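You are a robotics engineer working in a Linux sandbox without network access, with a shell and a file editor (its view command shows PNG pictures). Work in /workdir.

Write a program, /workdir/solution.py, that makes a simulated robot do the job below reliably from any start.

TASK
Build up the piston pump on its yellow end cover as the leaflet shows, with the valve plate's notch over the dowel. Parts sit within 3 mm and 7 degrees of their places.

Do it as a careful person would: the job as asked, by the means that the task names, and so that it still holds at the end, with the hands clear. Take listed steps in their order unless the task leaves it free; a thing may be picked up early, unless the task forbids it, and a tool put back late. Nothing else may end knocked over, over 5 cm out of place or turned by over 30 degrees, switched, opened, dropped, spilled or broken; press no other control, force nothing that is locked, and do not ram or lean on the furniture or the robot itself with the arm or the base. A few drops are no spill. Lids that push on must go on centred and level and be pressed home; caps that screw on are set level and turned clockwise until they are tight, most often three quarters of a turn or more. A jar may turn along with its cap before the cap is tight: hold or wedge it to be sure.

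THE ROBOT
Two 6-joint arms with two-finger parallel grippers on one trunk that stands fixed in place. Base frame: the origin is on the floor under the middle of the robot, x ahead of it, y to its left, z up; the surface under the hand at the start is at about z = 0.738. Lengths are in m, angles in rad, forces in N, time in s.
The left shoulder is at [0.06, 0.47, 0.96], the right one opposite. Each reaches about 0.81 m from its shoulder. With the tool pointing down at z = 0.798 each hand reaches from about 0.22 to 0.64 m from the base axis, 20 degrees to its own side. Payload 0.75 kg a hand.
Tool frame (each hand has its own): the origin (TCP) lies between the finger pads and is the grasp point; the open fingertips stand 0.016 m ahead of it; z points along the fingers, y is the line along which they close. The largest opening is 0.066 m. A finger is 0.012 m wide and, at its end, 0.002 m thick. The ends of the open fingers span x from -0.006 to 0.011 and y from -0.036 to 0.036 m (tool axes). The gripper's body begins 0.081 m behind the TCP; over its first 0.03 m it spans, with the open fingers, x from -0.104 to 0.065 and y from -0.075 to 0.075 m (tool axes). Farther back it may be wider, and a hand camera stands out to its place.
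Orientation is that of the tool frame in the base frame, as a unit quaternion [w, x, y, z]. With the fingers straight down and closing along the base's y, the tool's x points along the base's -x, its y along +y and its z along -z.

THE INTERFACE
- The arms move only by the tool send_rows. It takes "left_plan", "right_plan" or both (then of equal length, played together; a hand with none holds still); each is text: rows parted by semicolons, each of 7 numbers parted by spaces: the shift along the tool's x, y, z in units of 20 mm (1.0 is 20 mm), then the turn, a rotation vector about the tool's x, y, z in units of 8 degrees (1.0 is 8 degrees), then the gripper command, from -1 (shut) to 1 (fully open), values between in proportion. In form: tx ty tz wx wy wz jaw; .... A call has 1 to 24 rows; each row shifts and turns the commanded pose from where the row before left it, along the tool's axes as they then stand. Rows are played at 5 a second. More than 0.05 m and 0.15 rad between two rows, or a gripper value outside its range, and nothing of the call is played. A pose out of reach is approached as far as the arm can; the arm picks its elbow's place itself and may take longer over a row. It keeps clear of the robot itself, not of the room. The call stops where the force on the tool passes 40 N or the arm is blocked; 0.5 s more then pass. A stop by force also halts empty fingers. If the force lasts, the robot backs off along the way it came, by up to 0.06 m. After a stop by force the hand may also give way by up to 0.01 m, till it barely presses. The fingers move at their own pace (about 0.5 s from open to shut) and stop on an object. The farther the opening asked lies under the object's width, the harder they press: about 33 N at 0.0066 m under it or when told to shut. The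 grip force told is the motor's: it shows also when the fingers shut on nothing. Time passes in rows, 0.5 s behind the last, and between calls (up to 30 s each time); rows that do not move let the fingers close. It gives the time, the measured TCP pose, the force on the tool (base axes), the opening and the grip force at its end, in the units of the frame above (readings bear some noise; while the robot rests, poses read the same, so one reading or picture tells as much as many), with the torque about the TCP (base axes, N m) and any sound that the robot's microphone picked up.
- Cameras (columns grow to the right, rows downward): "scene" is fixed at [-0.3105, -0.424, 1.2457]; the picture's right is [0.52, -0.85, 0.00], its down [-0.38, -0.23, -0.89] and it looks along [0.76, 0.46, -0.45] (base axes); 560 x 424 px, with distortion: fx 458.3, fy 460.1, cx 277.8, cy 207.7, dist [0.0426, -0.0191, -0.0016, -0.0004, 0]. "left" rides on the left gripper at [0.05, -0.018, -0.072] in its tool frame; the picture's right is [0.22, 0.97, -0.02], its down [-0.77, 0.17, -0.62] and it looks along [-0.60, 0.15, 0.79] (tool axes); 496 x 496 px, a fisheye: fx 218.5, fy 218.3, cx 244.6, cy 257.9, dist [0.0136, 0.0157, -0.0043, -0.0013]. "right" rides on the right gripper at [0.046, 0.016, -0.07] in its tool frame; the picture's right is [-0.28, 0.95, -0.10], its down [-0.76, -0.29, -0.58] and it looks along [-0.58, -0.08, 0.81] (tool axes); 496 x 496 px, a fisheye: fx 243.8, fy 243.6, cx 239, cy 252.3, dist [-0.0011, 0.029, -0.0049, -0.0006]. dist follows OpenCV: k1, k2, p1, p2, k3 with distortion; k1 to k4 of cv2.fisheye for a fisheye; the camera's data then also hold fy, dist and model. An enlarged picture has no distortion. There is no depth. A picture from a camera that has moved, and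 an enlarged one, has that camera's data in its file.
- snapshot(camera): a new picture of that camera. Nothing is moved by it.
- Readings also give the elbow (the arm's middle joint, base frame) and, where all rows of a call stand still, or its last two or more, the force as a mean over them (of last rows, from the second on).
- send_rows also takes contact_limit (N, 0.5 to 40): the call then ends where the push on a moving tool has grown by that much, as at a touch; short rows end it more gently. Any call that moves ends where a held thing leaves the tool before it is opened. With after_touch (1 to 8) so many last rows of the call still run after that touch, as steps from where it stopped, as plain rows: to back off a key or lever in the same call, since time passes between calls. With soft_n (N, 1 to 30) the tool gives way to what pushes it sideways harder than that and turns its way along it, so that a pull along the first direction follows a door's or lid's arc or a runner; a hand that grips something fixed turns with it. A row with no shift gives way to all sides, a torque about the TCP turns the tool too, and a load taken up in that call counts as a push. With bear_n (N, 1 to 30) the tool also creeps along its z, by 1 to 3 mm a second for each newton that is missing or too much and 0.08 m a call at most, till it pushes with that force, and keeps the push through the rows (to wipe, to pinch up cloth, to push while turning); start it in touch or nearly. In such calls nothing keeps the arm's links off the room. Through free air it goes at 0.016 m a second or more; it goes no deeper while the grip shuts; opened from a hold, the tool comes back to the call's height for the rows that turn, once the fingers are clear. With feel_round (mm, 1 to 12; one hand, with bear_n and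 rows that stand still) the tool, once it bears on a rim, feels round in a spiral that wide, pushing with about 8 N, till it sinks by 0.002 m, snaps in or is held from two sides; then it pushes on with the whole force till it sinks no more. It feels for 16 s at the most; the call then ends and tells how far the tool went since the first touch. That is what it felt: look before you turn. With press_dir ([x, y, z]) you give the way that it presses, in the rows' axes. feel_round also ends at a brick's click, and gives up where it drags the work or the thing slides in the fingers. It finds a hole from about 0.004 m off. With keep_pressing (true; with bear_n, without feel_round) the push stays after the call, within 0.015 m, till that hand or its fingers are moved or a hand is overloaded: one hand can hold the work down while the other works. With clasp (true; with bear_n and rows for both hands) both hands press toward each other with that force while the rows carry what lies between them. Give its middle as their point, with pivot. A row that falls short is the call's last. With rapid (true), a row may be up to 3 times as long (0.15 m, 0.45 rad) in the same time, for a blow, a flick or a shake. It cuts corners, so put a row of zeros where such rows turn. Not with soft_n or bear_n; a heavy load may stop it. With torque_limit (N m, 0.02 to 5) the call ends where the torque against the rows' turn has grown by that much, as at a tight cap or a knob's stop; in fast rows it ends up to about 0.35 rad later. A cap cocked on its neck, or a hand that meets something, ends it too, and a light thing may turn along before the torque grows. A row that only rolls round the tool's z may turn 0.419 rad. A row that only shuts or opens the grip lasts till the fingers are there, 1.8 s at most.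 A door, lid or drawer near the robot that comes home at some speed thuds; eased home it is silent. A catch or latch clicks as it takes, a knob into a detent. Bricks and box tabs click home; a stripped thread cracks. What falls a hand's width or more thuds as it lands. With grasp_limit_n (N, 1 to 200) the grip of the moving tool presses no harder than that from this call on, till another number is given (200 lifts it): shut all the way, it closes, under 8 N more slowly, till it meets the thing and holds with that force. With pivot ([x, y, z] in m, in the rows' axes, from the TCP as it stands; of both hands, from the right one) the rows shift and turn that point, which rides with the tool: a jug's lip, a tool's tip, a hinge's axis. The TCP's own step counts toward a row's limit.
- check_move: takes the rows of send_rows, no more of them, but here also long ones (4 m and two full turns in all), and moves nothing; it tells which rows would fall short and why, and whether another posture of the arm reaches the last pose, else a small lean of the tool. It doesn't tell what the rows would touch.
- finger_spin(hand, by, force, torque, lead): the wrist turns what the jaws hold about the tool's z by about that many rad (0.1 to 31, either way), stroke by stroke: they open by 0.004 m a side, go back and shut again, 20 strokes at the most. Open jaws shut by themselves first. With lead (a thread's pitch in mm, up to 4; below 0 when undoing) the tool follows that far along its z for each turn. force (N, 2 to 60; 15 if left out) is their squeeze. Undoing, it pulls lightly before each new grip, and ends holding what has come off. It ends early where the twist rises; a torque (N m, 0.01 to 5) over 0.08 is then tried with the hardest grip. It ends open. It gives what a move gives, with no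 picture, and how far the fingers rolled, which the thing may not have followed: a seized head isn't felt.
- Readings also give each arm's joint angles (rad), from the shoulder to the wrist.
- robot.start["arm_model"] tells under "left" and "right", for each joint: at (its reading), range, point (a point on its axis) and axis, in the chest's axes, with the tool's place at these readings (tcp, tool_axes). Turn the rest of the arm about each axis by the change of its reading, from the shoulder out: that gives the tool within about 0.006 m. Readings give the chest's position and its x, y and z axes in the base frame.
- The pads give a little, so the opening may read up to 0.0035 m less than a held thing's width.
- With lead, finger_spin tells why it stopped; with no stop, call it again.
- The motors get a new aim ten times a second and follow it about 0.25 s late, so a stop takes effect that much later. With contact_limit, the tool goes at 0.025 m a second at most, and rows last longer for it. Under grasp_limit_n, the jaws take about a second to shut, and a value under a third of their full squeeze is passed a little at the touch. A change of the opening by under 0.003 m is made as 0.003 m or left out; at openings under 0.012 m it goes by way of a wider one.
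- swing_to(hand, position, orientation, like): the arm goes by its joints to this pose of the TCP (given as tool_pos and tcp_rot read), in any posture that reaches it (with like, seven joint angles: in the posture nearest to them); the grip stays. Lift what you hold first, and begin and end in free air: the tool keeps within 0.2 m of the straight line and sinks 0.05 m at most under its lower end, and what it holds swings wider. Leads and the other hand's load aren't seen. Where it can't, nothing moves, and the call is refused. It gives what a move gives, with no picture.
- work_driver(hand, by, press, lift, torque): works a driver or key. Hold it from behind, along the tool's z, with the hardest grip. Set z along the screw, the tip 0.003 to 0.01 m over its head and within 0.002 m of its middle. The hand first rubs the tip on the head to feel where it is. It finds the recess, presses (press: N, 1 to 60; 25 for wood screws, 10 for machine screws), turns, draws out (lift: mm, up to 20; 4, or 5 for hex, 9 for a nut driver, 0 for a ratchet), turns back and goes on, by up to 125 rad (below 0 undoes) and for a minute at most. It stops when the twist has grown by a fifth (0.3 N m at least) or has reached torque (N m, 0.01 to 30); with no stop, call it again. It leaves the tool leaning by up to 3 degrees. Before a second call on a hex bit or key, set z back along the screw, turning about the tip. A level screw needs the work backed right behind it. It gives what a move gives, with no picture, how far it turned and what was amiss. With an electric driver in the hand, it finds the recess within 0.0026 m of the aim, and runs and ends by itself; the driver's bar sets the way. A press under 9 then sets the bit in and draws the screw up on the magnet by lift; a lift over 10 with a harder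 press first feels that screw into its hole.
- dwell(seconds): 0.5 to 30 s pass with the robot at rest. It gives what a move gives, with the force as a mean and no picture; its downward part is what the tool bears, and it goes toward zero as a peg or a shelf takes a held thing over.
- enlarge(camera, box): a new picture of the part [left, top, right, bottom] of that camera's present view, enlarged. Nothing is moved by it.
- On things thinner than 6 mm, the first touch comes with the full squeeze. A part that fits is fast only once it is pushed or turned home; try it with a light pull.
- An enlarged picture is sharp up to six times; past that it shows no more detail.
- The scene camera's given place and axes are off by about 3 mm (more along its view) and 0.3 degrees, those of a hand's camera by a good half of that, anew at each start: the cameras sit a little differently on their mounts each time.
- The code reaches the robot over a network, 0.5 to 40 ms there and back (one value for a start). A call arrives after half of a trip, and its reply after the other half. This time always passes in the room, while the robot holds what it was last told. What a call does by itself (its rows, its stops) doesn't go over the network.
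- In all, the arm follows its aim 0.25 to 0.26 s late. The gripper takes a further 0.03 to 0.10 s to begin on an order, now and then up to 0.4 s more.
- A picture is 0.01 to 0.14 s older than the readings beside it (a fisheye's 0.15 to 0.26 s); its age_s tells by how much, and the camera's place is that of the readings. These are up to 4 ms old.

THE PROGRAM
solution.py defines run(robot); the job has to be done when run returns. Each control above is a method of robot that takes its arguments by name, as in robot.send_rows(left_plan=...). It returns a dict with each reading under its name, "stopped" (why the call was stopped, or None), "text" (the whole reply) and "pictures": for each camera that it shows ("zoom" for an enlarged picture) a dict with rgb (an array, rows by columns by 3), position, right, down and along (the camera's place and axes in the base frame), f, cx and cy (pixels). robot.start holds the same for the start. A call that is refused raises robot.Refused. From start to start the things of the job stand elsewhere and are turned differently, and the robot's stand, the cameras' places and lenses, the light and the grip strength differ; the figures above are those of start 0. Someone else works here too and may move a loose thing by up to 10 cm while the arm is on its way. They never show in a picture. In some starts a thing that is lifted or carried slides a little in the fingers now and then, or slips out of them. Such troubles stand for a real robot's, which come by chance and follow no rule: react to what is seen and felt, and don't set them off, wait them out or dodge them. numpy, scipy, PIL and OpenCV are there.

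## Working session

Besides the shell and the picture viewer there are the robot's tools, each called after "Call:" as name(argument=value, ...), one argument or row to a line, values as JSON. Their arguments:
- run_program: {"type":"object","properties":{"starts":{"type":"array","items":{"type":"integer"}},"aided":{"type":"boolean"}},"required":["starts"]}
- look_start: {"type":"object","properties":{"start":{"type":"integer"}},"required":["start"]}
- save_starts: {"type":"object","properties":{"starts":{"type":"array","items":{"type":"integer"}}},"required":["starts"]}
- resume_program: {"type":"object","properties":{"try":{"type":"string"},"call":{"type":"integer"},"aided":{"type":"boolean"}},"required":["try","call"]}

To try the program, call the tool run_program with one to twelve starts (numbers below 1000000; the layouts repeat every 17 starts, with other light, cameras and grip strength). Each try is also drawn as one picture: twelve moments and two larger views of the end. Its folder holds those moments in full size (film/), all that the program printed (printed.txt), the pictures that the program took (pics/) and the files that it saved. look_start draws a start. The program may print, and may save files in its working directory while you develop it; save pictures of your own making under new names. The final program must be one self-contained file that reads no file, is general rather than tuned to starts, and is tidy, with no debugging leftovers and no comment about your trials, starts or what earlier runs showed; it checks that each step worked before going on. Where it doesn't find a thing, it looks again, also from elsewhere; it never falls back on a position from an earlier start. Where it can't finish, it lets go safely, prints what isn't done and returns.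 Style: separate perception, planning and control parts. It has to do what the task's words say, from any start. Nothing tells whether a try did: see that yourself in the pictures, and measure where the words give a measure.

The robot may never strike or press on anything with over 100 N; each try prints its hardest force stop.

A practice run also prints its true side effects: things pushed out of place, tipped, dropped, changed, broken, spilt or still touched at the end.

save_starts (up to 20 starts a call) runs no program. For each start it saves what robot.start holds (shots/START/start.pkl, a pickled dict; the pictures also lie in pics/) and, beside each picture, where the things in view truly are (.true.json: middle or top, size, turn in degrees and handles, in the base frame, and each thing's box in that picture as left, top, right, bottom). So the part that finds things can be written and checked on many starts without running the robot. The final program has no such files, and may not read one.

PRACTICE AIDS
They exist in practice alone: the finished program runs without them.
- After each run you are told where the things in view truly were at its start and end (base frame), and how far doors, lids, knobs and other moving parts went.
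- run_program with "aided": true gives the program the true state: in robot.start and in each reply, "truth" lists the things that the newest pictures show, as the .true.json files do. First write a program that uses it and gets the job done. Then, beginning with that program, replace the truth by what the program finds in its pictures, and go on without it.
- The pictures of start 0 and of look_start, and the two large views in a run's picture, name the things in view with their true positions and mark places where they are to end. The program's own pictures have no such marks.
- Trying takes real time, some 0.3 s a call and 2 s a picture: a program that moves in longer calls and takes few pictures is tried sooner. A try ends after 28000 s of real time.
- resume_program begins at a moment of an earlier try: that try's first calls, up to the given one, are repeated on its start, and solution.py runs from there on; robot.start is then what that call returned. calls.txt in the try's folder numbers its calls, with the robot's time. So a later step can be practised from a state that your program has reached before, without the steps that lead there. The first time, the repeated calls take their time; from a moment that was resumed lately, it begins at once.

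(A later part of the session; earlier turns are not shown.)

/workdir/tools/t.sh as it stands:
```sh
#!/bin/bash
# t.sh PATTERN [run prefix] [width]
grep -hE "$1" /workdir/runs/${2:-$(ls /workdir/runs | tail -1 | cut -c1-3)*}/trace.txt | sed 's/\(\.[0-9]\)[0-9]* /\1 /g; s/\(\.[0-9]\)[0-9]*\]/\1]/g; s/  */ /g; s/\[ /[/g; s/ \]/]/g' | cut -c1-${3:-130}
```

```bash
cd /workdir; tools/t.sh 'ROTOR|SITS|PRESS|PICK|TROUBLE|Error|REPLY' '' 76 | head -80
```

```text
 495 540/3 ROTOR left True [0.7 -1.1 77.] 18.3
 496 541/7 PICK piston [325.2 -54.6 794.9] right lean 27 head 92 -> 79 cost 
 521 576/34 ROTOR right True [0.2 -2.2 77.0] 172.2
 545 598/127 PRESS left -0.7 force 4.6/16.0 [-0.4 -1.1 -0.8]
 562 615/273 PRESS left 6.3 force 11.0/10.6 [2.6 2.2 6.5]
 571 623/290 ROTOR right True [0.2 -1.9 77.1] 172.6
 574 623/292 SITS piston [0.0 0.5 2.2] 0.0
 591 639/373 PRESS left 2.6 force 19.2/16.6 [0.5 1.1 2.9]
 600 647/387 ROTOR right True [0.4 -2.3 77.1] 172.8
 601 647/387 SITS piston [-0.1 1.0 -1.0] 0.0
 608 656/411 ROTOR left True [1.4 -0.8 77.1] 148.7
 614 664/434 ROTOR left True [0.6 -0.6 77.1] 124.8
 614 664/436 PICK piston [334.8 -353.4 793.9] right lean 33 head 78 -> 99 co
 639 693/461 ROTOR right True [0.4 -1.6 77.3] 124.8
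 664 716/553 PRESS left -1.1 force 9.0/16.0 [0.4 -0.6 -1.3]
 683 734/664 PRESS left 9.1 force 15.5/15.0 [1.5 -0.2 9.2]
 691 741/685 ROTOR right True [0.8 -1.6 77.2] 125.7
 694 741/687 SITS piston [0.2 0.2 4.8] -0.0
 713 759/762 PRESS left 2.7 force 23.0/21.0 [1.4 3.5 3.1]
 722 767/777 ROTOR right True [1.0 -1.7 77.1] 127.7
 724 767/778 SITS piston [0.7 0.8 -1.2] -0.0
 730 774/801 ROTOR left True [0.7 -0.0 77.1] 103.4
 736 782/822 ROTOR left True [0.5 0.1 77.1] 79.0
 736 782/824 PICK piston [429.0 -189.0 793.6] right lean 27 head 92 -> 99 co
 761 809/848 ROTOR right True [-0.2 -1.0 77.2] 78.9
 787 832/931 PRESS left -2.3 force 11.0/16.0 [0.2 0.7 -2.5]
 807 852/1034 PRESS left 2.4 force 18.2/17.0 [1.4 2.3 3.2]
 816 860/1052 ROTOR right True [-0.1 -0.5 77.2] 80.9
 818 860/1053 SITS piston [0.6 0.6 -1.1] -0.0
 824 867/1078 ROTOR left True [0.3 1.0 77.2] 56.4
 830 874/1105 ROTOR left True [-0.1 1.3 77.2] 30.6
 836 882/1131 ROTOR left True [-0.6 1.0 77.2] 7.8
 836 882/1133 PICK piston [615.7 -283.2 793.6] right lean 27 head 54 -> 79 c
 861 911/1163 ROTOR right True [-1.1 0.0 77.2] 7.6
 886 934/1251 PRESS left -2.8 force 5.6/16.0 [0. -1.9 -3.3]
 908 956/1379 PRESS left 2.7 force 12.7/11.6 [-0.1 0.9 3.0]
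 917 964/1400 ROTOR right True [-1.2 -0.4 77.2] 8.3
 919 964/1401 SITS piston [1.0 0.2 -1.0] 0.0
 925 972/1427 ROTOR left True [-0.6 1.3 77.2] -16.7
 931 979/1453 ROTOR left True [-0.8 1.4 77.2] -39.7
 931 979/1454 PICK piston [524.2 -143.4 793.6] right lean 27 head 70 -> 79 c
 957 1006/1481 ROTOR right True [-1.2 0.5 77.2] -39.7
 981 1028/1563 PRESS left -4.2 force 5.3/16.0 [0.2 -0.9 -4.6]
 998 1044/1653 PRESS left 2.9 force 13.6/11.3 [2. 0.5 3.2]
1007 1052/1667 ROTOR right True [-1.2 0.4 77.1] -39.3
1009 1052/1668 SITS piston [0.7 -0.1 -1.1] 0.0
1015 1059/1692 ROTOR left True [-0.4 1.6 77.1] -63.3
1021 1067/1717 ROTOR left True [-0.3 1.3 77.1] -88.2
1021 1067/1718 PICK piston [478.8 -461.0 793.4] right lean 27 head 46 -> 79 
1045 1095/1747 ROTOR right True [-0.7 0.4 77.1] -88.1
1069 1118/1819 PRESS left -2.7 force 3.9/16.0 [0.1 0.4 -2.7]
1086 1134/1909 PRESS left 2.7 force 12.5/9.9 [0.8 1.4 3.2]
1095 1141/1927 ROTOR right True [-0.7 0.6 77.2] -87.7
1097 1141/1928 SITS piston [0.7 -0.0 -1.3] 0.0
1103 1149/1960 ROTOR left True [-0.3 1.8 77.2] -112.7
1109 1157/1990 ROTOR left True [-0.1 1.1 77.2] -137.3
1109 1157/1990 PICK piston [336.4 -239.8 793.4] right lean 33 head 85 -> 89 
1134 1183/2015 ROTOR right True [-0.5 -0.3 77.3] -137.5
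1155 1203/2084 PRESS left 36.6 force 17.1/16.0 [-0.3 1.5 36.9]
1162 1208/2122 ROTOR right True [-0.4 -0.5 77.3] -137.3
1186 1229/2238 PRESS left -4.9 force 8.3/16.0 [-0.2 -1.3 -5.1]
1203 1245/2320 PRESS left 2.5 force 16.0/14.3 [0.5 0.3 2.6]
1212 1252/2335 ROTOR right True [-0.2 -1.5 77.2] -137.5
1214 1252/2336 SITS piston [0.7 0.1 -1.3] 0.0
1215 1254/2338 PICK thrust plate [373.1 283.5 767.4] left lean 39 head 4 -> 
1268 1324/2416 SITS thrust plate [0.3 -0.6 -0.8] 0.0
```

```bash
cd /workdir; wc -l src/*.py dev/*.py; cat src/10_geometry.py src/20_parts.py src/30_views.py
```

```text
   226 src/10_geometry.py
   114 src/20_parts.py
   297 src/30_views.py
   115 src/35_calibration.py
    66 src/38_chart.py
   183 src/40_bench.py
   234 src/50_planning.py
    55 src/55_pump.py
   315 src/60_control.py
    43 src/65_mover.py
   398 src/70_job.py
     8 src/90_run.py
    29 dev/aided.py
    77 dev/hooks.py
     8 dev/resume.py
     8 dev/x1.py
    14 dev/x1base.py
    12 dev/x_tip.py
    37 dev/x_twohand.py
  2239 total
"""Build up the rotating group of an axial piston pump on its end cover.

The parts go on in the leaflet's order: valve plate, drive shaft, cylinder barrel, spring, ball
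guide, retainer plate, seven pistons, thrust plate.

Geometry     rigid motions, the arms' kinematics and the shapes of the hand and the parts.
Perception   finds parts by fitting their edges in the hand cameras' pictures, and learns from
             the same fits how far the hands truly lie from their readings.
Planning     chooses hands, grips and paths that are within reach and clear of everything.
Control      drives the soft arms along those paths and closes the loop on their readings.
Job          looks, picks, fits and checks, one part after the other.
"""
import itertools
from dataclasses import dataclass

import cv2
import numpy as np

# ------------------------------------------------------------------------------------------------
# Geometry
# ------------------------------------------------------------------------------------------------

MM = 1e-3
DEG = np.pi / 180
TURN = 2 * np.pi
UP = np.array([0.0, 0.0, 1.0])
SIDE = {"left": -1, "right": 1}
OTHER = {"left": "right", "right": "left"}
norm = np.linalg.norm


def rot_x(angle):
    c, s = np.cos(angle), np.sin(angle)
    return np.array([[1, 0, 0], [0, c, -s], [0, s, c]])


def rot_y(angle):
    c, s = np.cos(angle), np.sin(angle)
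    return np.array([[c, 0, s], [0, 1, 0], [-s, 0, c]])


def rot_z(angle):
    c, s = np.cos(angle), np.sin(angle)
    return np.array([[c, -s, 0], [s, c, 0], [0, 0, 1]])


def wrap(angle, period=TURN):
    return (angle + period / 2) % period - period / 2


def skew(v):
    return np.array([[0, -v[2], v[1]], [v[2], 0, -v[0]], [-v[1], v[0], 0]])


def make_pose(rotation, position=(0, 0, 0)):
    pose = np.eye(4)
    pose[:3, :3] = rotation
    pose[:3, 3] = position
    return pose


def upright(position, yaw=0.0):
    return make_pose(rot_z(yaw), position)


def shifted(pose, shift):
    return make_pose(pose[:3, :3], pose[:3, 3] + shift)


def inverse(pose):
    return make_pose(pose[:3, :3].T, -pose[:3, 3] @ pose[:3, :3])


def apply(pose, points):
    return np.asarray(points) @ pose[:3, :3].T + pose[:3, 3]


def to_pose(motion):
    """The pose given by a shift and a rotation vector."""
    return make_pose(cv2.Rodrigues(np.array(motion[3:], float))[0], motion[:3])


def to_motion(pose):
    """The shift and the rotation vector of a pose."""
    r = pose[:3, :3]
    axis = np.array([r[2, 1] - r[1, 2], r[0, 2] - r[2, 0], r[1, 0] - r[0, 1]]) / 2
    sine = norm(axis) + 1e-15
    return np.concatenate([pose[:3, 3], axis * np.arctan2(sine, (np.trace(r) - 1) / 2) / sine])


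def adjoint(pose):
    """Carries small motions from the pose's own axes into the outer frame."""
    matrix = np.zeros((6, 6))
    matrix[:3, :3] = matrix[3:, 3:] = pose[:3, :3]
    matrix[:3, 3:] = skew(pose[:3, 3]) @ pose[:3, :3]
    return matrix


def yaw_of(pose):
    return np.arctan2(pose[1, 0] - pose[0, 1], pose[0, 0] + pose[1, 1])


def tilt_of(pose):
    return np.arctan2(norm(pose[:2, 2]), pose[2, 2])


def level_distance(a, b):
    return norm(a[:2, 3] - b[:2, 3])


def direction(heading):
    return np.array([np.cos(heading), np.sin(heading), 0.0])


def tool_rotation(heading, lean):
    """Fingers down, leaning toward the heading, with the hand's camera on top."""
    return rot_z(heading) @ rot_y(-lean) @ np.diag([1.0, -1.0, -1.0])


def heading_of(tool):
    return np.arctan2(tool[0, 1], -tool[1, 1])


class Chain:
    """Nominal kinematics of one arm."""

    UPPER_ARM = np.hypot(0.3, 0.05955)
    ELBOW_BEND = np.arctan2(0.05955, 0.3)
    FOREARM = 0.3
    HAND = 0.19974
    ELBOW_MASS, WRIST_MASS, HAND_MASS = 0.85, 0.55, 0.6
    LOWER = np.array([-3.05, -1.8, 0.25, -3.05, -1.83, -3.05])
    UPPER = np.array([3.05, 1.22, 3.1, 3.05, 2.19, 3.05])

    def __init__(self, hand):
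        self.side = SIDE[hand]
        self.shoulder = np.array([0.06, -self.side * 0.47, 0.96])

    def _links(self, q):
        base = rot_z(self.side * q[0])
        elbow = self.shoulder + base @ rot_y(q[1] + self.ELBOW_BEND)[:, 2] * self.UPPER_ARM
        forearm = base @ rot_y(q[1] + q[2] - np.pi / 2) @ rot_x(self.side * q[3])
        wrist = elbow + forearm[:, 0] * self.FOREARM
        hand = forearm @ rot_y(q[4] + np.pi / 2) @ rot_z(self.side * q[5])
        return base, elbow, forearm, wrist, make_pose(hand, wrist + hand[:, 2] * self.HAND)

    def _axes(self, base, forearm, tool):
        return np.array([self.side * UP, base[:, 1], base[:, 1],
                         self.side * forearm[:, 0], forearm[:, 1], self.side * tool[:3, 2]])

    def forward(self, q):
        return self._links(q)[-1]

    def screws(self, q):
        """Each joint's motion per radian, as columns in the base frame."""
        base, elbow, forearm, wrist, tool = self._links(q)
        axes = self._axes(base, forearm, tool)
        points = np.array([self.shoulder, self.shoulder, elbow, wrist, wrist, wrist])
        return np.vstack([np.cross(points, axes).T, axes.T])

    def weight_torques(self, q, load):
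        """Joint torques from the weight of the arm and of its load (kg)."""
        base, elbow, forearm, wrist, tool = self._links(q)
        mass = self.WRIST_MASS + self.HAND_MASS + load
        at_wrist = (self.HAND_MASS * (apply(tool, [-0.025, 0, -0.09]) - wrist)
                    + load * (tool[:3, 3] - wrist))
        at_elbow = at_wrist + mass * (wrist - elbow)
        at_shoulder = at_elbow + (mass + self.ELBOW_MASS) * (elbow - self.shoulder)
        moments = np.array([at_shoulder, at_shoulder, at_elbow, at_wrist, at_wrist, at_wrist])
        axes = self._axes(base, forearm, tool)
        return 9.81 * (axes[:, 1] * moments[:, 0] - axes[:, 0] * moments[:, 1])

    def wrist(self, tool):
        """The wrist's bearing, distance and height, seen from the shoulder."""
        x, y, z = tool[:3, 3] - tool[:3, 2] * self.HAND - self.shoulder
        return np.array([np.arctan2(y, x), np.hypot(x, y), z])

    def bearing(self, position):
        return np.arctan2(position[1] - self.shoulder[1], position[0] - self.shoulder[0])

    def solve(self, tool):
        """Joint angles for a tool pose; out of reach, the arm is stretched toward it."""
        bearing, distance, height = self.wrist(tool)
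        a, b = self.UPPER_ARM, self.FOREARM
        span = min(max(np.hypot(distance, height), 0.05), a + b - 1e-6)
        shoulder = np.arctan2(distance, height) - np.arccos((a * a + span**2 - b * b) / (2 * a * span))
        elbow = np.arccos((span**2 - a * a - b * b) / (2 * a * b))
        m = (rot_z(bearing) @ rot_y(shoulder + elbow - np.pi / 2)).T @ tool[:3, :3]
        return np.array([self.side * bearing, shoulder - self.ELBOW_BEND, elbow + self.ELBOW_BEND,
                         self.side * np.arctan2(m[1, 2], -m[2, 2]),
                         np.arctan2(np.hypot(m[1, 2], m[2, 2]), m[0, 2]),
                         self.side * np.arctan2(m[0, 1], -m[0, 0])])


CHAINS = {hand: Chain(hand) for hand in SIDE}

FULL_OPENING = 0.066
FINGER_END = 0.016


def finger_section(back, opening, side):
    """Corners, in the tool frame, of a finger's cross-section that far back from its end."""
    low, high = -0.8 * MM - 0.38 * back, 9.2 * MM + 0.22 * back
    inner, outer = opening / 2 + 0.08 * back, opening / 2 + 1.6 * MM + 0.38 * back
    return np.array([[x, side * y, FINGER_END - back]
                     for x, y in ((low, inner), (high, inner), (high, outer), (low, outer))])


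@dataclass
class Solid:
    """A prism hanging down from its pose: a rectangle of the half sizes, grown by the radius."""

    pose: np.ndarray
    height: float
    radius: float = 0.0
    half: tuple = (0.0, 0.0)

    def distances(self, points):
        local = (points - self.pose[:3, 3]) @ self.pose[:3, :3]
        x, y = abs(local[:, 0]) - self.half[0], abs(local[:, 1]) - self.half[1]
        aside = corner_distance(x, y) - self.radius
        return corner_distance(aside, abs(local[:, 2] + self.height / 2) - self.height / 2)


def corner_distance(a, b):
    return np.hypot(np.maximum(a, 0), np.maximum(b, 0)) + np.minimum(np.maximum(a, b), 0)


def arc(radius, z=0.0, centre=(0.0, 0.0), start=0.0, end=TURN, polarity=0, wall=0.0, bevel=0.0):
    """Edge samples on a level arc given in mm: position, tangent, polarity, wall and bevel.

    The polarity is 1 where the inside is known to be the brighter side, -1 for the outside.
    A wall of that depth under the arc faces outward, or inward if negative; where the camera
    sees it, the outline runs along its foot. A bevel, signed likewise, shows either of its edges.
    """
    count = int(np.clip(5 * radius, 30, 90) * (end - start) / TURN)
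    angle = start + (np.arange(count) + 0.5) * (end - start) / count
    c, s, one = np.cos(angle), np.sin(angle), np.ones(count)
    return np.column_stack([(centre[0] + radius * c) * MM, (centre[1] + radius * s) * MM,
                            z * MM * one, -s, c, 0 * one, np.outer(one, [polarity, wall * MM, bevel * MM])])


def cylinder_points(radius, height, rings=2):
    rim = arc(radius / MM)[::2, :3]
    return np.vstack([rim - depth * UP for depth in np.linspace(0, height, rings)])


def line(start, end, count=6):
    """Edge samples on a straight line given in mm."""
    start, along = np.array(start) * MM, np.subtract(end, start) * MM
    return np.array([[*(start + along * (i + 0.5) / count), *(along / norm(along)), 0, 0, 0]
                     for i in range(count)])


BORES = [19.5 * MM * direction(TURN / 4 + i * TURN / 7) for i in range(7)]
DOWEL = np.array([0.0, -25.0, 3.0]) * MM


def bore_edges(radius):
    return np.vstack([arc(radius, centre=bore / MM, bevel=5.87 - radius) for bore in BORES])


@dataclass(eq=False)
class Kind:
    """A kind of part. Its frame lies in the middle of its top face, with z up."""

    name: str
    radius: float
    height: float
    curves: list              # groups of edge samples, all of which show on the real thing
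    berth: float = 0.0        # how far a pedestal raises it over the board, or the rack lets it sink
    hole: float = 0.0
    mass: float = 0.0
    symmetry: int = 0         # number of equal turns; 0 for a plain round part
    tint: int = 0             # 1 if it is more red than blue, -1 if more blue than red
    grip_depth: float = 0.0   # how far under the top the fingers end
    seated: float = 0.0       # height of its top over the cover's face in the finished pump

    def __post_init__(self):
        self.edges = np.vstack(self.curves)
        self.relief = (abs(self.edges[:, 7]) - self.edges[:, 2]).max()
        self.groups = np.repeat(np.arange(len(self.curves)), [len(c) for c in self.curves])

    def edges_from(self, eye):
        """The edge samples as they show from a point in the part's frame."""
        edges = self.edges.copy()
        outward = np.cross(edges[:, 3:6], UP)
        facing = ((eye - edges[:, :3]) * outward).sum(1) * edges[:, 7] > 0
        edges[facing, 2] -= abs(edges[facing, 7])
        return edges


ON_PEDESTAL, IN_RACK = 9 * MM, -26 * MM
WIDEST_SPIGOT = 10 * MM

COVER = Kind("end cover", 70 * MM, 32 * MM,
             [arc(40.9), np.vstack([arc(4.15, centre=c, polarity=-1)
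                                    for c in itertools.product((-44, 44), repeat=2)])],
             hole=30 * MM, symmetry=4, tint=1)
VALVE = Kind("valve plate", 29 * MM, 8 * MM,
             [arc(28.5, start=-80 * DEG, end=260 * DEG, bevel=0.4), arc(13.3, bevel=-1.1),
              np.vstack([arc(r, start=a - 48 * DEG, end=a + 48 * DEG)
                         for r in (16.1, 23) for a in (0, np.pi)]),
              np.vstack([line((-3, -28, 0), (-3, -23.5, 0)), line((3, -28, 0), (3, -23.5, 0)),
                         line((-2.5, -23, 0), (2.5, -23, 0))])],
             ON_PEDESTAL, hole=12 * MM, mass=0.1, symmetry=1, grip_depth=6.5 * MM, seated=8 * MM)
SHAFT = Kind("drive shaft", 7.5 * MM, 130 * MM, [arc(5.5), arc(7.5, z=-2)],
             IN_RACK, mass=0.17, grip_depth=20 * MM, seated=108 * MM)
BARREL = Kind("cylinder barrel", 29 * MM, 44 * MM,
              [arc(28.45, bevel=0.45), arc(8.9, bevel=-1.05), bore_edges(6.6)],
              hole=8 * MM, mass=0.5, symmetry=7, grip_depth=20 * MM, seated=52 * MM)
SPRING = Kind("spring", 11 * MM, 12 * MM, [arc(10.9, z=-1.3, wall=9.4), arc(8.4, z=-1.3, wall=-9.4)],
              hole=8 * MM, mass=0.01, tint=-1, grip_depth=9 * MM, seated=64 * MM)
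GUIDE = Kind("ball guide", 12 * MM, 16 * MM, [arc(7.95), arc(8.97), arc(11.95, z=-8, wall=8)],
             hole=8 * MM, mass=0.02, tint=1, grip_depth=13.5 * MM, seated=80 * MM)
RETAINER = Kind("retainer plate", 29 * MM, 5 * MM,
                [arc(28.5, bevel=0.4), arc(10.3, bevel=-0.45), bore_edges(6.25)],
                ON_PEDESTAL, hole=10 * MM, mass=0.05, symmetry=7, grip_depth=9.5 * MM, seated=77 * MM)
PISTON = Kind("piston", 7.5 * MM, 55 * MM,
              [arc(7.05, bevel=0.4), arc(5.2, polarity=-1), arc(4.37, polarity=1)],
              IN_RACK, mass=0.04, tint=1, grip_depth=7 * MM, seated=82 * MM)
THRUST = Kind("thrust plate", 29 * MM, 10 * MM, [arc(28.45, bevel=0.45), arc(9.5, bevel=-1.5)],
              ON_PEDESTAL, hole=8 * MM, mass=0.18, grip_depth=11.5 * MM, seated=92 * MM)


def rotor(count):
    """The retainer with that many pistons home in it; its frame lies level with their heads."""
    holes = [arc(6.25, -5, bore / MM, bevel=-0.38) for bore in BORES[count:]]
    heads = [arc(radius, 0, bore / MM, polarity=polarity)
             for bore in BORES[:count] for radius, polarity in ((5.2, -1), (4.37, 1))]
    return Kind("retainer plate", 29 * MM, 10 * MM, [np.vstack([arc(28.5, -5, bevel=0.4), *holes, *heads])])


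ROTORS = [rotor(count) for count in range(8)]
ORDER = [VALVE, SHAFT, BARREL, SPRING, GUIDE, RETAINER, *[PISTON] * 7, THRUST]
MOST_DISTINCT_FIRST = [VALVE, RETAINER, BARREL, THRUST, PISTON, SPRING, GUIDE, SHAFT]

BOARD_SIZE = (0.19, 0.27, 0.009)
RACK_SIZE = (0.096, 0.176, 0.03)
LEAFLET_STAND, LEAFLET_HEIGHT, LEAFLET_SLOPE = (0.193, 0.42), 0.297, 63 * DEG


# ------------------------------------------------------------------------------------------------
# Perception: pictures and edge fitting
# ------------------------------------------------------------------------------------------------

def sample(image, pixels):
    """Bilinear samples of an image at a 2-D array of pixel positions; zero outside."""
    return cv2.remap(image, pixels.astype(np.float32), None, cv2.INTER_LINEAR)


def camera_pose(picture):
    u, _, v = np.linalg.svd(np.array([picture["right"], picture["down"], picture["along"]]).T)
    return make_pose(u @ v, picture["position"])


class Lens:
    """Maps points in a camera's frame to pixels."""

    FIELD = 1.08    # the usable angle from the axis
    WIDEST = 1.7    # the same for an enlarged picture, as a tangent

    def __init__(self, picture):
        self.focal = np.array([picture["f"], picture.get("fy", picture["f"])])
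        self.centre = np.array([picture["cx"], picture["cy"]]) - 0.5
        self.fisheye = picture["dist"] if picture.get("model") == "fisheye" else None
        self.size = picture["rgb"].shape[0]

    def project(self, points):
        points = np.asarray(points)
        if self.fisheye is None:
            scale = 1 / np.maximum(points[..., 2], MM)
        else:
            radius = np.hypot(points[..., 0], points[..., 1]) + 1e-12
            angle = np.minimum(np.arctan2(radius, points[..., 2]), 1.6)
            scale = angle * np.polyval([*self.fisheye[::-1], 1], angle**2) / radius
        return points[..., :2] * scale[..., None] * self.focal + self.centre

    def box_round(self, points):
        """The box to enlarge, so that the undistorted picture shows the points and is still sharp."""
        flat = np.clip(points[:, :2] / np.maximum(points[:, 2:], MM), -self.WIDEST, self.WIDEST)
        half = max(np.ptp(flat, axis=0).max() / 2, self.size / 12 / self.focal[0])
        middle = np.clip((flat.min(0) + flat.max(0)) / 2, half - self.WIDEST, self.WIDEST - half)
        corners = [[*(middle + half * np.array(side)), 1] for side in itertools.product((-1, 1), repeat=2)]
        inner = np.sort(self.project(corners), axis=0)[1:3]
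        return [int(round(value)) for value in np.clip(inner, 0, self.size - 1).ravel()]


@dataclass
class Stance:
    """How an arm stood when it took a picture."""

    hand: str
    joints: np.ndarray
    load: float


class View:
    """A hand camera's picture, with a mask of the pixels where nothing is known to hide a plane."""

    def __init__(self, picture, stance, mount, opening, plane):
        self.rgb = np.asarray(picture["rgb"], np.uint8)
        self.lens = Lens(picture)
        self.stance = stance
        self.plane = plane
        self.clear = np.zeros(self.rgb.shape[:2], np.uint8)
        self.clear[3:-3, 3:-3] = 1
        if self.lens.fisheye is not None:
            rows, columns = np.indices(self.clear.shape)
            radius = np.hypot(columns - self.lens.centre[0], rows - self.lens.centre[1])
            self.clear[radius > Lens.FIELD * self.lens.focal[0]] = 0
        for side in (-1, 1):
            sections = [apply(inverse(mount), finger_section(back, opening, side))
                        for back in np.linspace(-0.001, 0.075, 13)]
            for near, far in zip(sections, sections[1:]):
                self.hide(np.vstack([near, far]), margin=0.008)

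    def hide(self, points, margin=0.003):
        """Masks a convex body, given by points in the camera's frame, with a margin in rad."""
        heights = apply(inverse(self.plane), points)[:, 2:]
        if heights.max() > 1.5 * MM:
            pixels = self.lens.project(points - np.minimum(heights, 0) * self.plane[:3, 2])
            hull = cv2.convexHull(np.clip(pixels, -2e4, 2e4).astype(np.int32))
            cv2.fillConvexPoly(self.clear, hull, 0)
            cv2.polylines(self.clear, [hull], True, 0, int(2 * margin * self.lens.focal[0]) + 1)

    def hide_cylinder(self, top, radius, height):
        self.hide(apply(top, cylinder_points(radius, height)))

    def shows(self, points):
        return sample(self.clear, self.lens.project(points)[None])[0] > 0

    def flatten(self, plane, half, step):
        """The picture and its mask, drawn onto a square of the plane (a pose in the camera's frame)."""
        count = int(round(half / step))
        ticks = np.arange(-count, count + 1) * step
        points = (plane[:3, 3] + ticks[None, :, None] * plane[:3, 0]
                  + ticks[:, None, None] * plane[:3, 1])
        pixels = self.lens.project(points)
        image = self.rgb.astype(np.float32)
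        shrink = step * self.lens.focal[0] / norm(plane[:3, 3])
        if shrink > 1.3:
            image = cv2.GaussianBlur(image, (0, 0), 0.4 * shrink)
        return sample(image, pixels), sample(self.clear, pixels)


def gradients(image, blur):
    smooth = cv2.GaussianBlur(image.astype(np.float32), (0, 0), blur)
    return cv2.Scharr(smooth, -1, 1, 0) / 32, cv2.Scharr(smooth, -1, 0, 1) / 32


def edge_field(image, clear):
    """Each pixel's edge direction as a doubled angle, of length one where the edge is distinct."""
    gx, gy = gradients(image, 0.6)
    add = np.ones((1, 3), np.float32)
    xx, yy, xy = (cv2.transform(product, add) for product in (gx * gx, gy * gy, gx * gy))
    weight = clear / (xx + yy + 40)
    return cv2.merge([(xx - yy) * weight, 2 * xy * weight])


def edge_template(kind, yaw, eye, step):
    """The edge field that a part would leave on the plane of its top, seen from the eye."""
    turned = kind.edges_from(eye @ rot_z(yaw))[:, :3] @ rot_z(yaw).T
    flat = eye[:2] + (turned[:, :2] - eye[:2]) * (eye[2] / (eye[2] - turned[:, 2:]))
    angle = 2 * (np.arctan2(kind.edges[:, 4], kind.edges[:, 3]) + yaw) + np.pi
    reach = int(kind.radius / step) + 3
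    cells = np.clip(np.round(flat / step).astype(int) + reach, 0, 2 * reach)
    template = np.zeros((2 * reach + 1, 2 * reach + 1, 2), np.float32)
    np.add.at(template, (cells[:, 1], cells[:, 0]), np.column_stack([np.cos(angle), np.sin(angle)]))
    return cv2.GaussianBlur(template, (0, 0), 0.6) / len(angle)


def match_scores(field, kind, yaws, eye, step):
    """For each cell of an edge field, how well the part fits there and at which of the yaws."""
    templates = [edge_template(kind, yaw, eye, step) for yaw in yaws]
    reach = len(templates[0]) // 2
    padded = cv2.copyMakeBorder(field, reach, reach, reach, reach, cv2.BORDER_CONSTANT)
    scores = np.array([cv2.matchTemplate(padded, t, cv2.TM_CCORR) for t in templates])
    return scores.max(0), np.asarray(yaws)[scores.argmax(0)]


def peaks(scores, count, spacing):
    """The best cells (row, column) of a score map, no two nearer than the spacing."""
    scores = scores.copy()
    for _ in range(count):
        row, column = np.unravel_index(scores.argmax(), scores.shape)
        yield row, column
        cv2.circle(scores, (int(column), int(row)), int(spacing), -1, -1)


def all_yaws(kind, spacing):
    if not kind.symmetry:
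        return [0.0]
    period = TURN / kind.symmetry
    return wrap(np.linspace(0, period, int(np.ceil(period / spacing)), endpoint=False), period)


def search(view, kind, guess, reach, yaws):
    """The likeliest pose of a part in the plane of the guess, within that reach of it."""
    step = kind.radius / 28
    field = edge_field(*view.flatten(guess, kind.radius + reach, step))
    scores, best_yaw = match_scores(field, kind, yaws, inverse(guess)[:3, 3], step)
    offsets = (np.dstack(np.indices(scores.shape)[::-1]) - len(scores) // 2) * step
    scores[norm(offsets, axis=2) > reach] = -1
    cell = np.unravel_index(scores.argmax(), scores.shape)
    return guess @ upright([*offsets[cell], 0], best_yaw[cell])


def candidates(view, kind, plane, half, count):
    """Scores and poses of the places in a square of a plane that look most like a part's top."""
    step = max(kind.radius / 24, norm(plane[:3, 3]) / 300)
    image, clear = view.flatten(plane, half + kind.radius, step)
    scores, yaws = match_scores(edge_field(image, clear), kind, all_yaws(kind, (20 if kind is VALVE else 7) * DEG),
                                inverse(plane)[:3, 3], step)
    face = cylinder_points((kind.radius + kind.hole) / 2, 0, 1)[:, :2] / step
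    for row, column in peaks(scores, count, kind.radius / step):
        own, around = np.median(sample(image, np.array([face, 3 * face]) + [column, row]), axis=1)
        hollow = not kind.hole and own.sum() < 0.4 * around.sum()
        offset = (np.array([column, row]) - len(scores) // 2) * step
        if kind.tint * (own[0] - own[2]) >= 0 and not hollow and norm(offset) < half:
            yield scores[row, column], plane @ upright([*offset, 0], yaws[row, column])


@dataclass
class Fit:
    """A part's pose in a camera's frame.

    The edges' misfit after a small motion in the part's own axes is weights @ motion + misfit.
    """

    pose: np.ndarray
    weights: np.ndarray
    misfit: np.ndarray
    quality: float
    stance: Stance

    def residual(self, pose):
        return self.weights @ to_motion(inverse(self.pose) @ pose) + self.misfit

    def blend(self, guess, spread):
        """The pose that agrees best with the edges and with a guess of that spread."""
        rows = np.vstack([self.weights, np.diag(1 / np.asarray(spread))])
        wanted = np.concatenate([-self.residual(guess), np.zeros(6)])
        return guess @ to_pose(np.linalg.lstsq(rows, wanted, rcond=None)[0])


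def spread_of(level, height, tilt, yaw):
    return np.array([level, level, height, tilt, tilt, yaw])


def project_edges(lens, edges, pose):
    """Pixels and normals of edge samples, and their shift along these per motion of the part."""
    points, tangents = apply(pose, edges[:, :3]), edges[:, 3:6] @ pose[:3, :3].T
    flat = points[:, :2] / points[:, 2:]
    along = (tangents[:, :2] - flat * tangents[:, 2:]) * lens.focal
    normals = along[:, ::-1] * [1, -1] / norm(along, axis=1, keepdims=True)
    scaled = normals * lens.focal
    slope = (np.column_stack([scaled, -(scaled * flat).sum(1)]) / points[:, 2:]) @ pose[:3, :3]
    return lens.project(points), normals, np.hstack([slope, np.cross(edges[:, :3], slope)])


def find_edges(slopes, pixels, normals, polarity, reach):
    """For each sample, the distance to the best edge along its normal, and whether there is one."""
    steps = np.arange(-np.ceil(reach.max()) - 1, np.ceil(reach.max()) + 1.1, 0.5)
    probes = pixels[:, None] + steps[None, :, None] * normals[:, None]
    gx, gy = (sample(slope, probes) for slope in slopes)
    across = gx * normals[:, None, :1] + gy * normals[:, None, 1:]
    strength = norm(across, axis=2)
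    usable = ((strength**2 > 0.8 * (gx**2 + gy**2).sum(2)) & (strength > 1.8)
              & (across.sum(2) * polarity[:, None] >= 0) & (abs(steps) <= reach))
    crest = (strength >= np.roll(strength, 1, 1)) & (strength > np.roll(strength, -1, 1))
    score = usable * crest * np.sqrt(strength) * np.exp(-0.7 * (steps / reach)**2)
    best, rows = np.clip(score.argmax(1), 2, len(steps) - 3), np.arange(len(pixels))
    before, at, after = (strength[rows, best + i] for i in (-2, 0, 2))
    fine = np.clip(0.5 * (before - after) / np.minimum(before - 2 * at + after, -1e-3), -0.7, 0.7)
    return steps[best] + fine, score.max(1) > 0


def fit_edges(view, kind, guess, spread):
    """Refines a part's pose in an enlarged picture; None if too little of it shows."""
    slopes = gradients(view.rgb, 0.8)
    pixel = norm(guess[:3, 3]) / view.lens.focal[0]
    tolerance = max(1.0, 0.16 * MM / pixel)
    widest = max((0.3 * MM + kind.radius / 18) / pixel, 2 * tolerance)
    pose = guess
    for reach in np.geomspace(widest, 2 * tolerance, 7):
        edges = kind.edges_from(inverse(pose)[:3, 3])
        shown = view.shows(apply(pose, edges[:, :3]))
        if shown.mean() < 0.25:
            return None
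        edges = edges[shown]
        pixels, normals, jacobian = project_edges(view.lens, edges, pose)
        bevel = np.cross(edges[:, 3:6], UP) * edges[:, 8:] - abs(edges[:, 8:]) * UP
        half = (jacobian[:, :3] * bevel).sum(1) / 2
        across, found = find_edges(slopes, pixels + half[:, None] * normals, normals, edges[:, 6],
                                   reach + abs(half[:, None]))
        motion, drift = np.zeros(6), to_motion(inverse(guess) @ pose)
        for _ in range(4):
            offset = across - abs(half) * np.sign(across - jacobian @ motion)
            weight = found / (1 + (4 * (offset - jacobian @ motion) / reach)**2) / tolerance**2
            information = (jacobian.T * weight) @ jacobian
            motion = np.linalg.solve(information + np.diag(spread**-2.0),
                                     jacobian.T @ (weight * offset) - drift / spread**2)
        pose = pose @ to_pose(motion)
    rest = offset - jacobian @ motion
    good = found & (abs(rest) < tolerance + kind.radius / 250 / pixel)
    shares = [good[kind.groups[shown] == group].mean() for group in range(len(kind.curves))
              if (kind.groups[shown] == group).sum() >= 6]
    values, axes = np.linalg.eigh(information + 1e-6 * np.eye(6))
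    weights = (axes * np.sqrt(values)).T
    misfit = -np.linalg.solve(weights.T, jacobian.T @ (weight * rest))
    # An edge seen a little too wide or narrow all round reads as a change of distance.
    blur = weights[:, :3] @ inverse(pose)[:3, 3] * (0.03 * MM + 0.15 * pixel) / kind.radius
    soften = np.linalg.inv(np.linalg.cholesky(np.eye(6) + np.outer(blur, blur)))
    quality = (good.mean() + min(shares, default=0)) / 2 * min(1.0, 0.6 + shown.mean())
    return Fit(pose, soften @ weights, soften @ misfit, quality, view.stance)


def locate(view, kind, guess, reach, yaws, lifts=(0.0,), tilt=0.5 * DEG):
    """The best fit of a part near a guess, tried at each of the lifts along the line of sight, or None."""
    spread, eye = spread_of(3 * MM, 5 * MM, tilt, 0.1), inverse(guess)[:3, 3]
    fits = [fit_edges(view, kind, search(view, kind, guess @ upright(lift * eye / eye[2]), reach, yaws), spread)
            for lift in lifts]
    return max(filter(None, fits), key=lambda fit: fit.quality, default=None)


def dowel_scores(view, cover):
    """How sharply something stands out at each of the four places where the dowel may be."""
    scores = np.full(4, np.nan)
    for quarter in range(4):
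        plane = cover @ upright(rot_z(quarter * TURN / 4) @ DOWEL)
        image, clear = view.flatten(plane, 5 * MM, 0.4 * MM)
        if clear.all():
            grey = np.log(image.mean(2) + 30)
            detail = cv2.GaussianBlur(grey, (0, 0), 0.8) - cv2.GaussianBlur(grey, (0, 0), 2.0)
            scores[quarter] = abs(detail[6:-6, 6:-6]).mean()
    return scores
```

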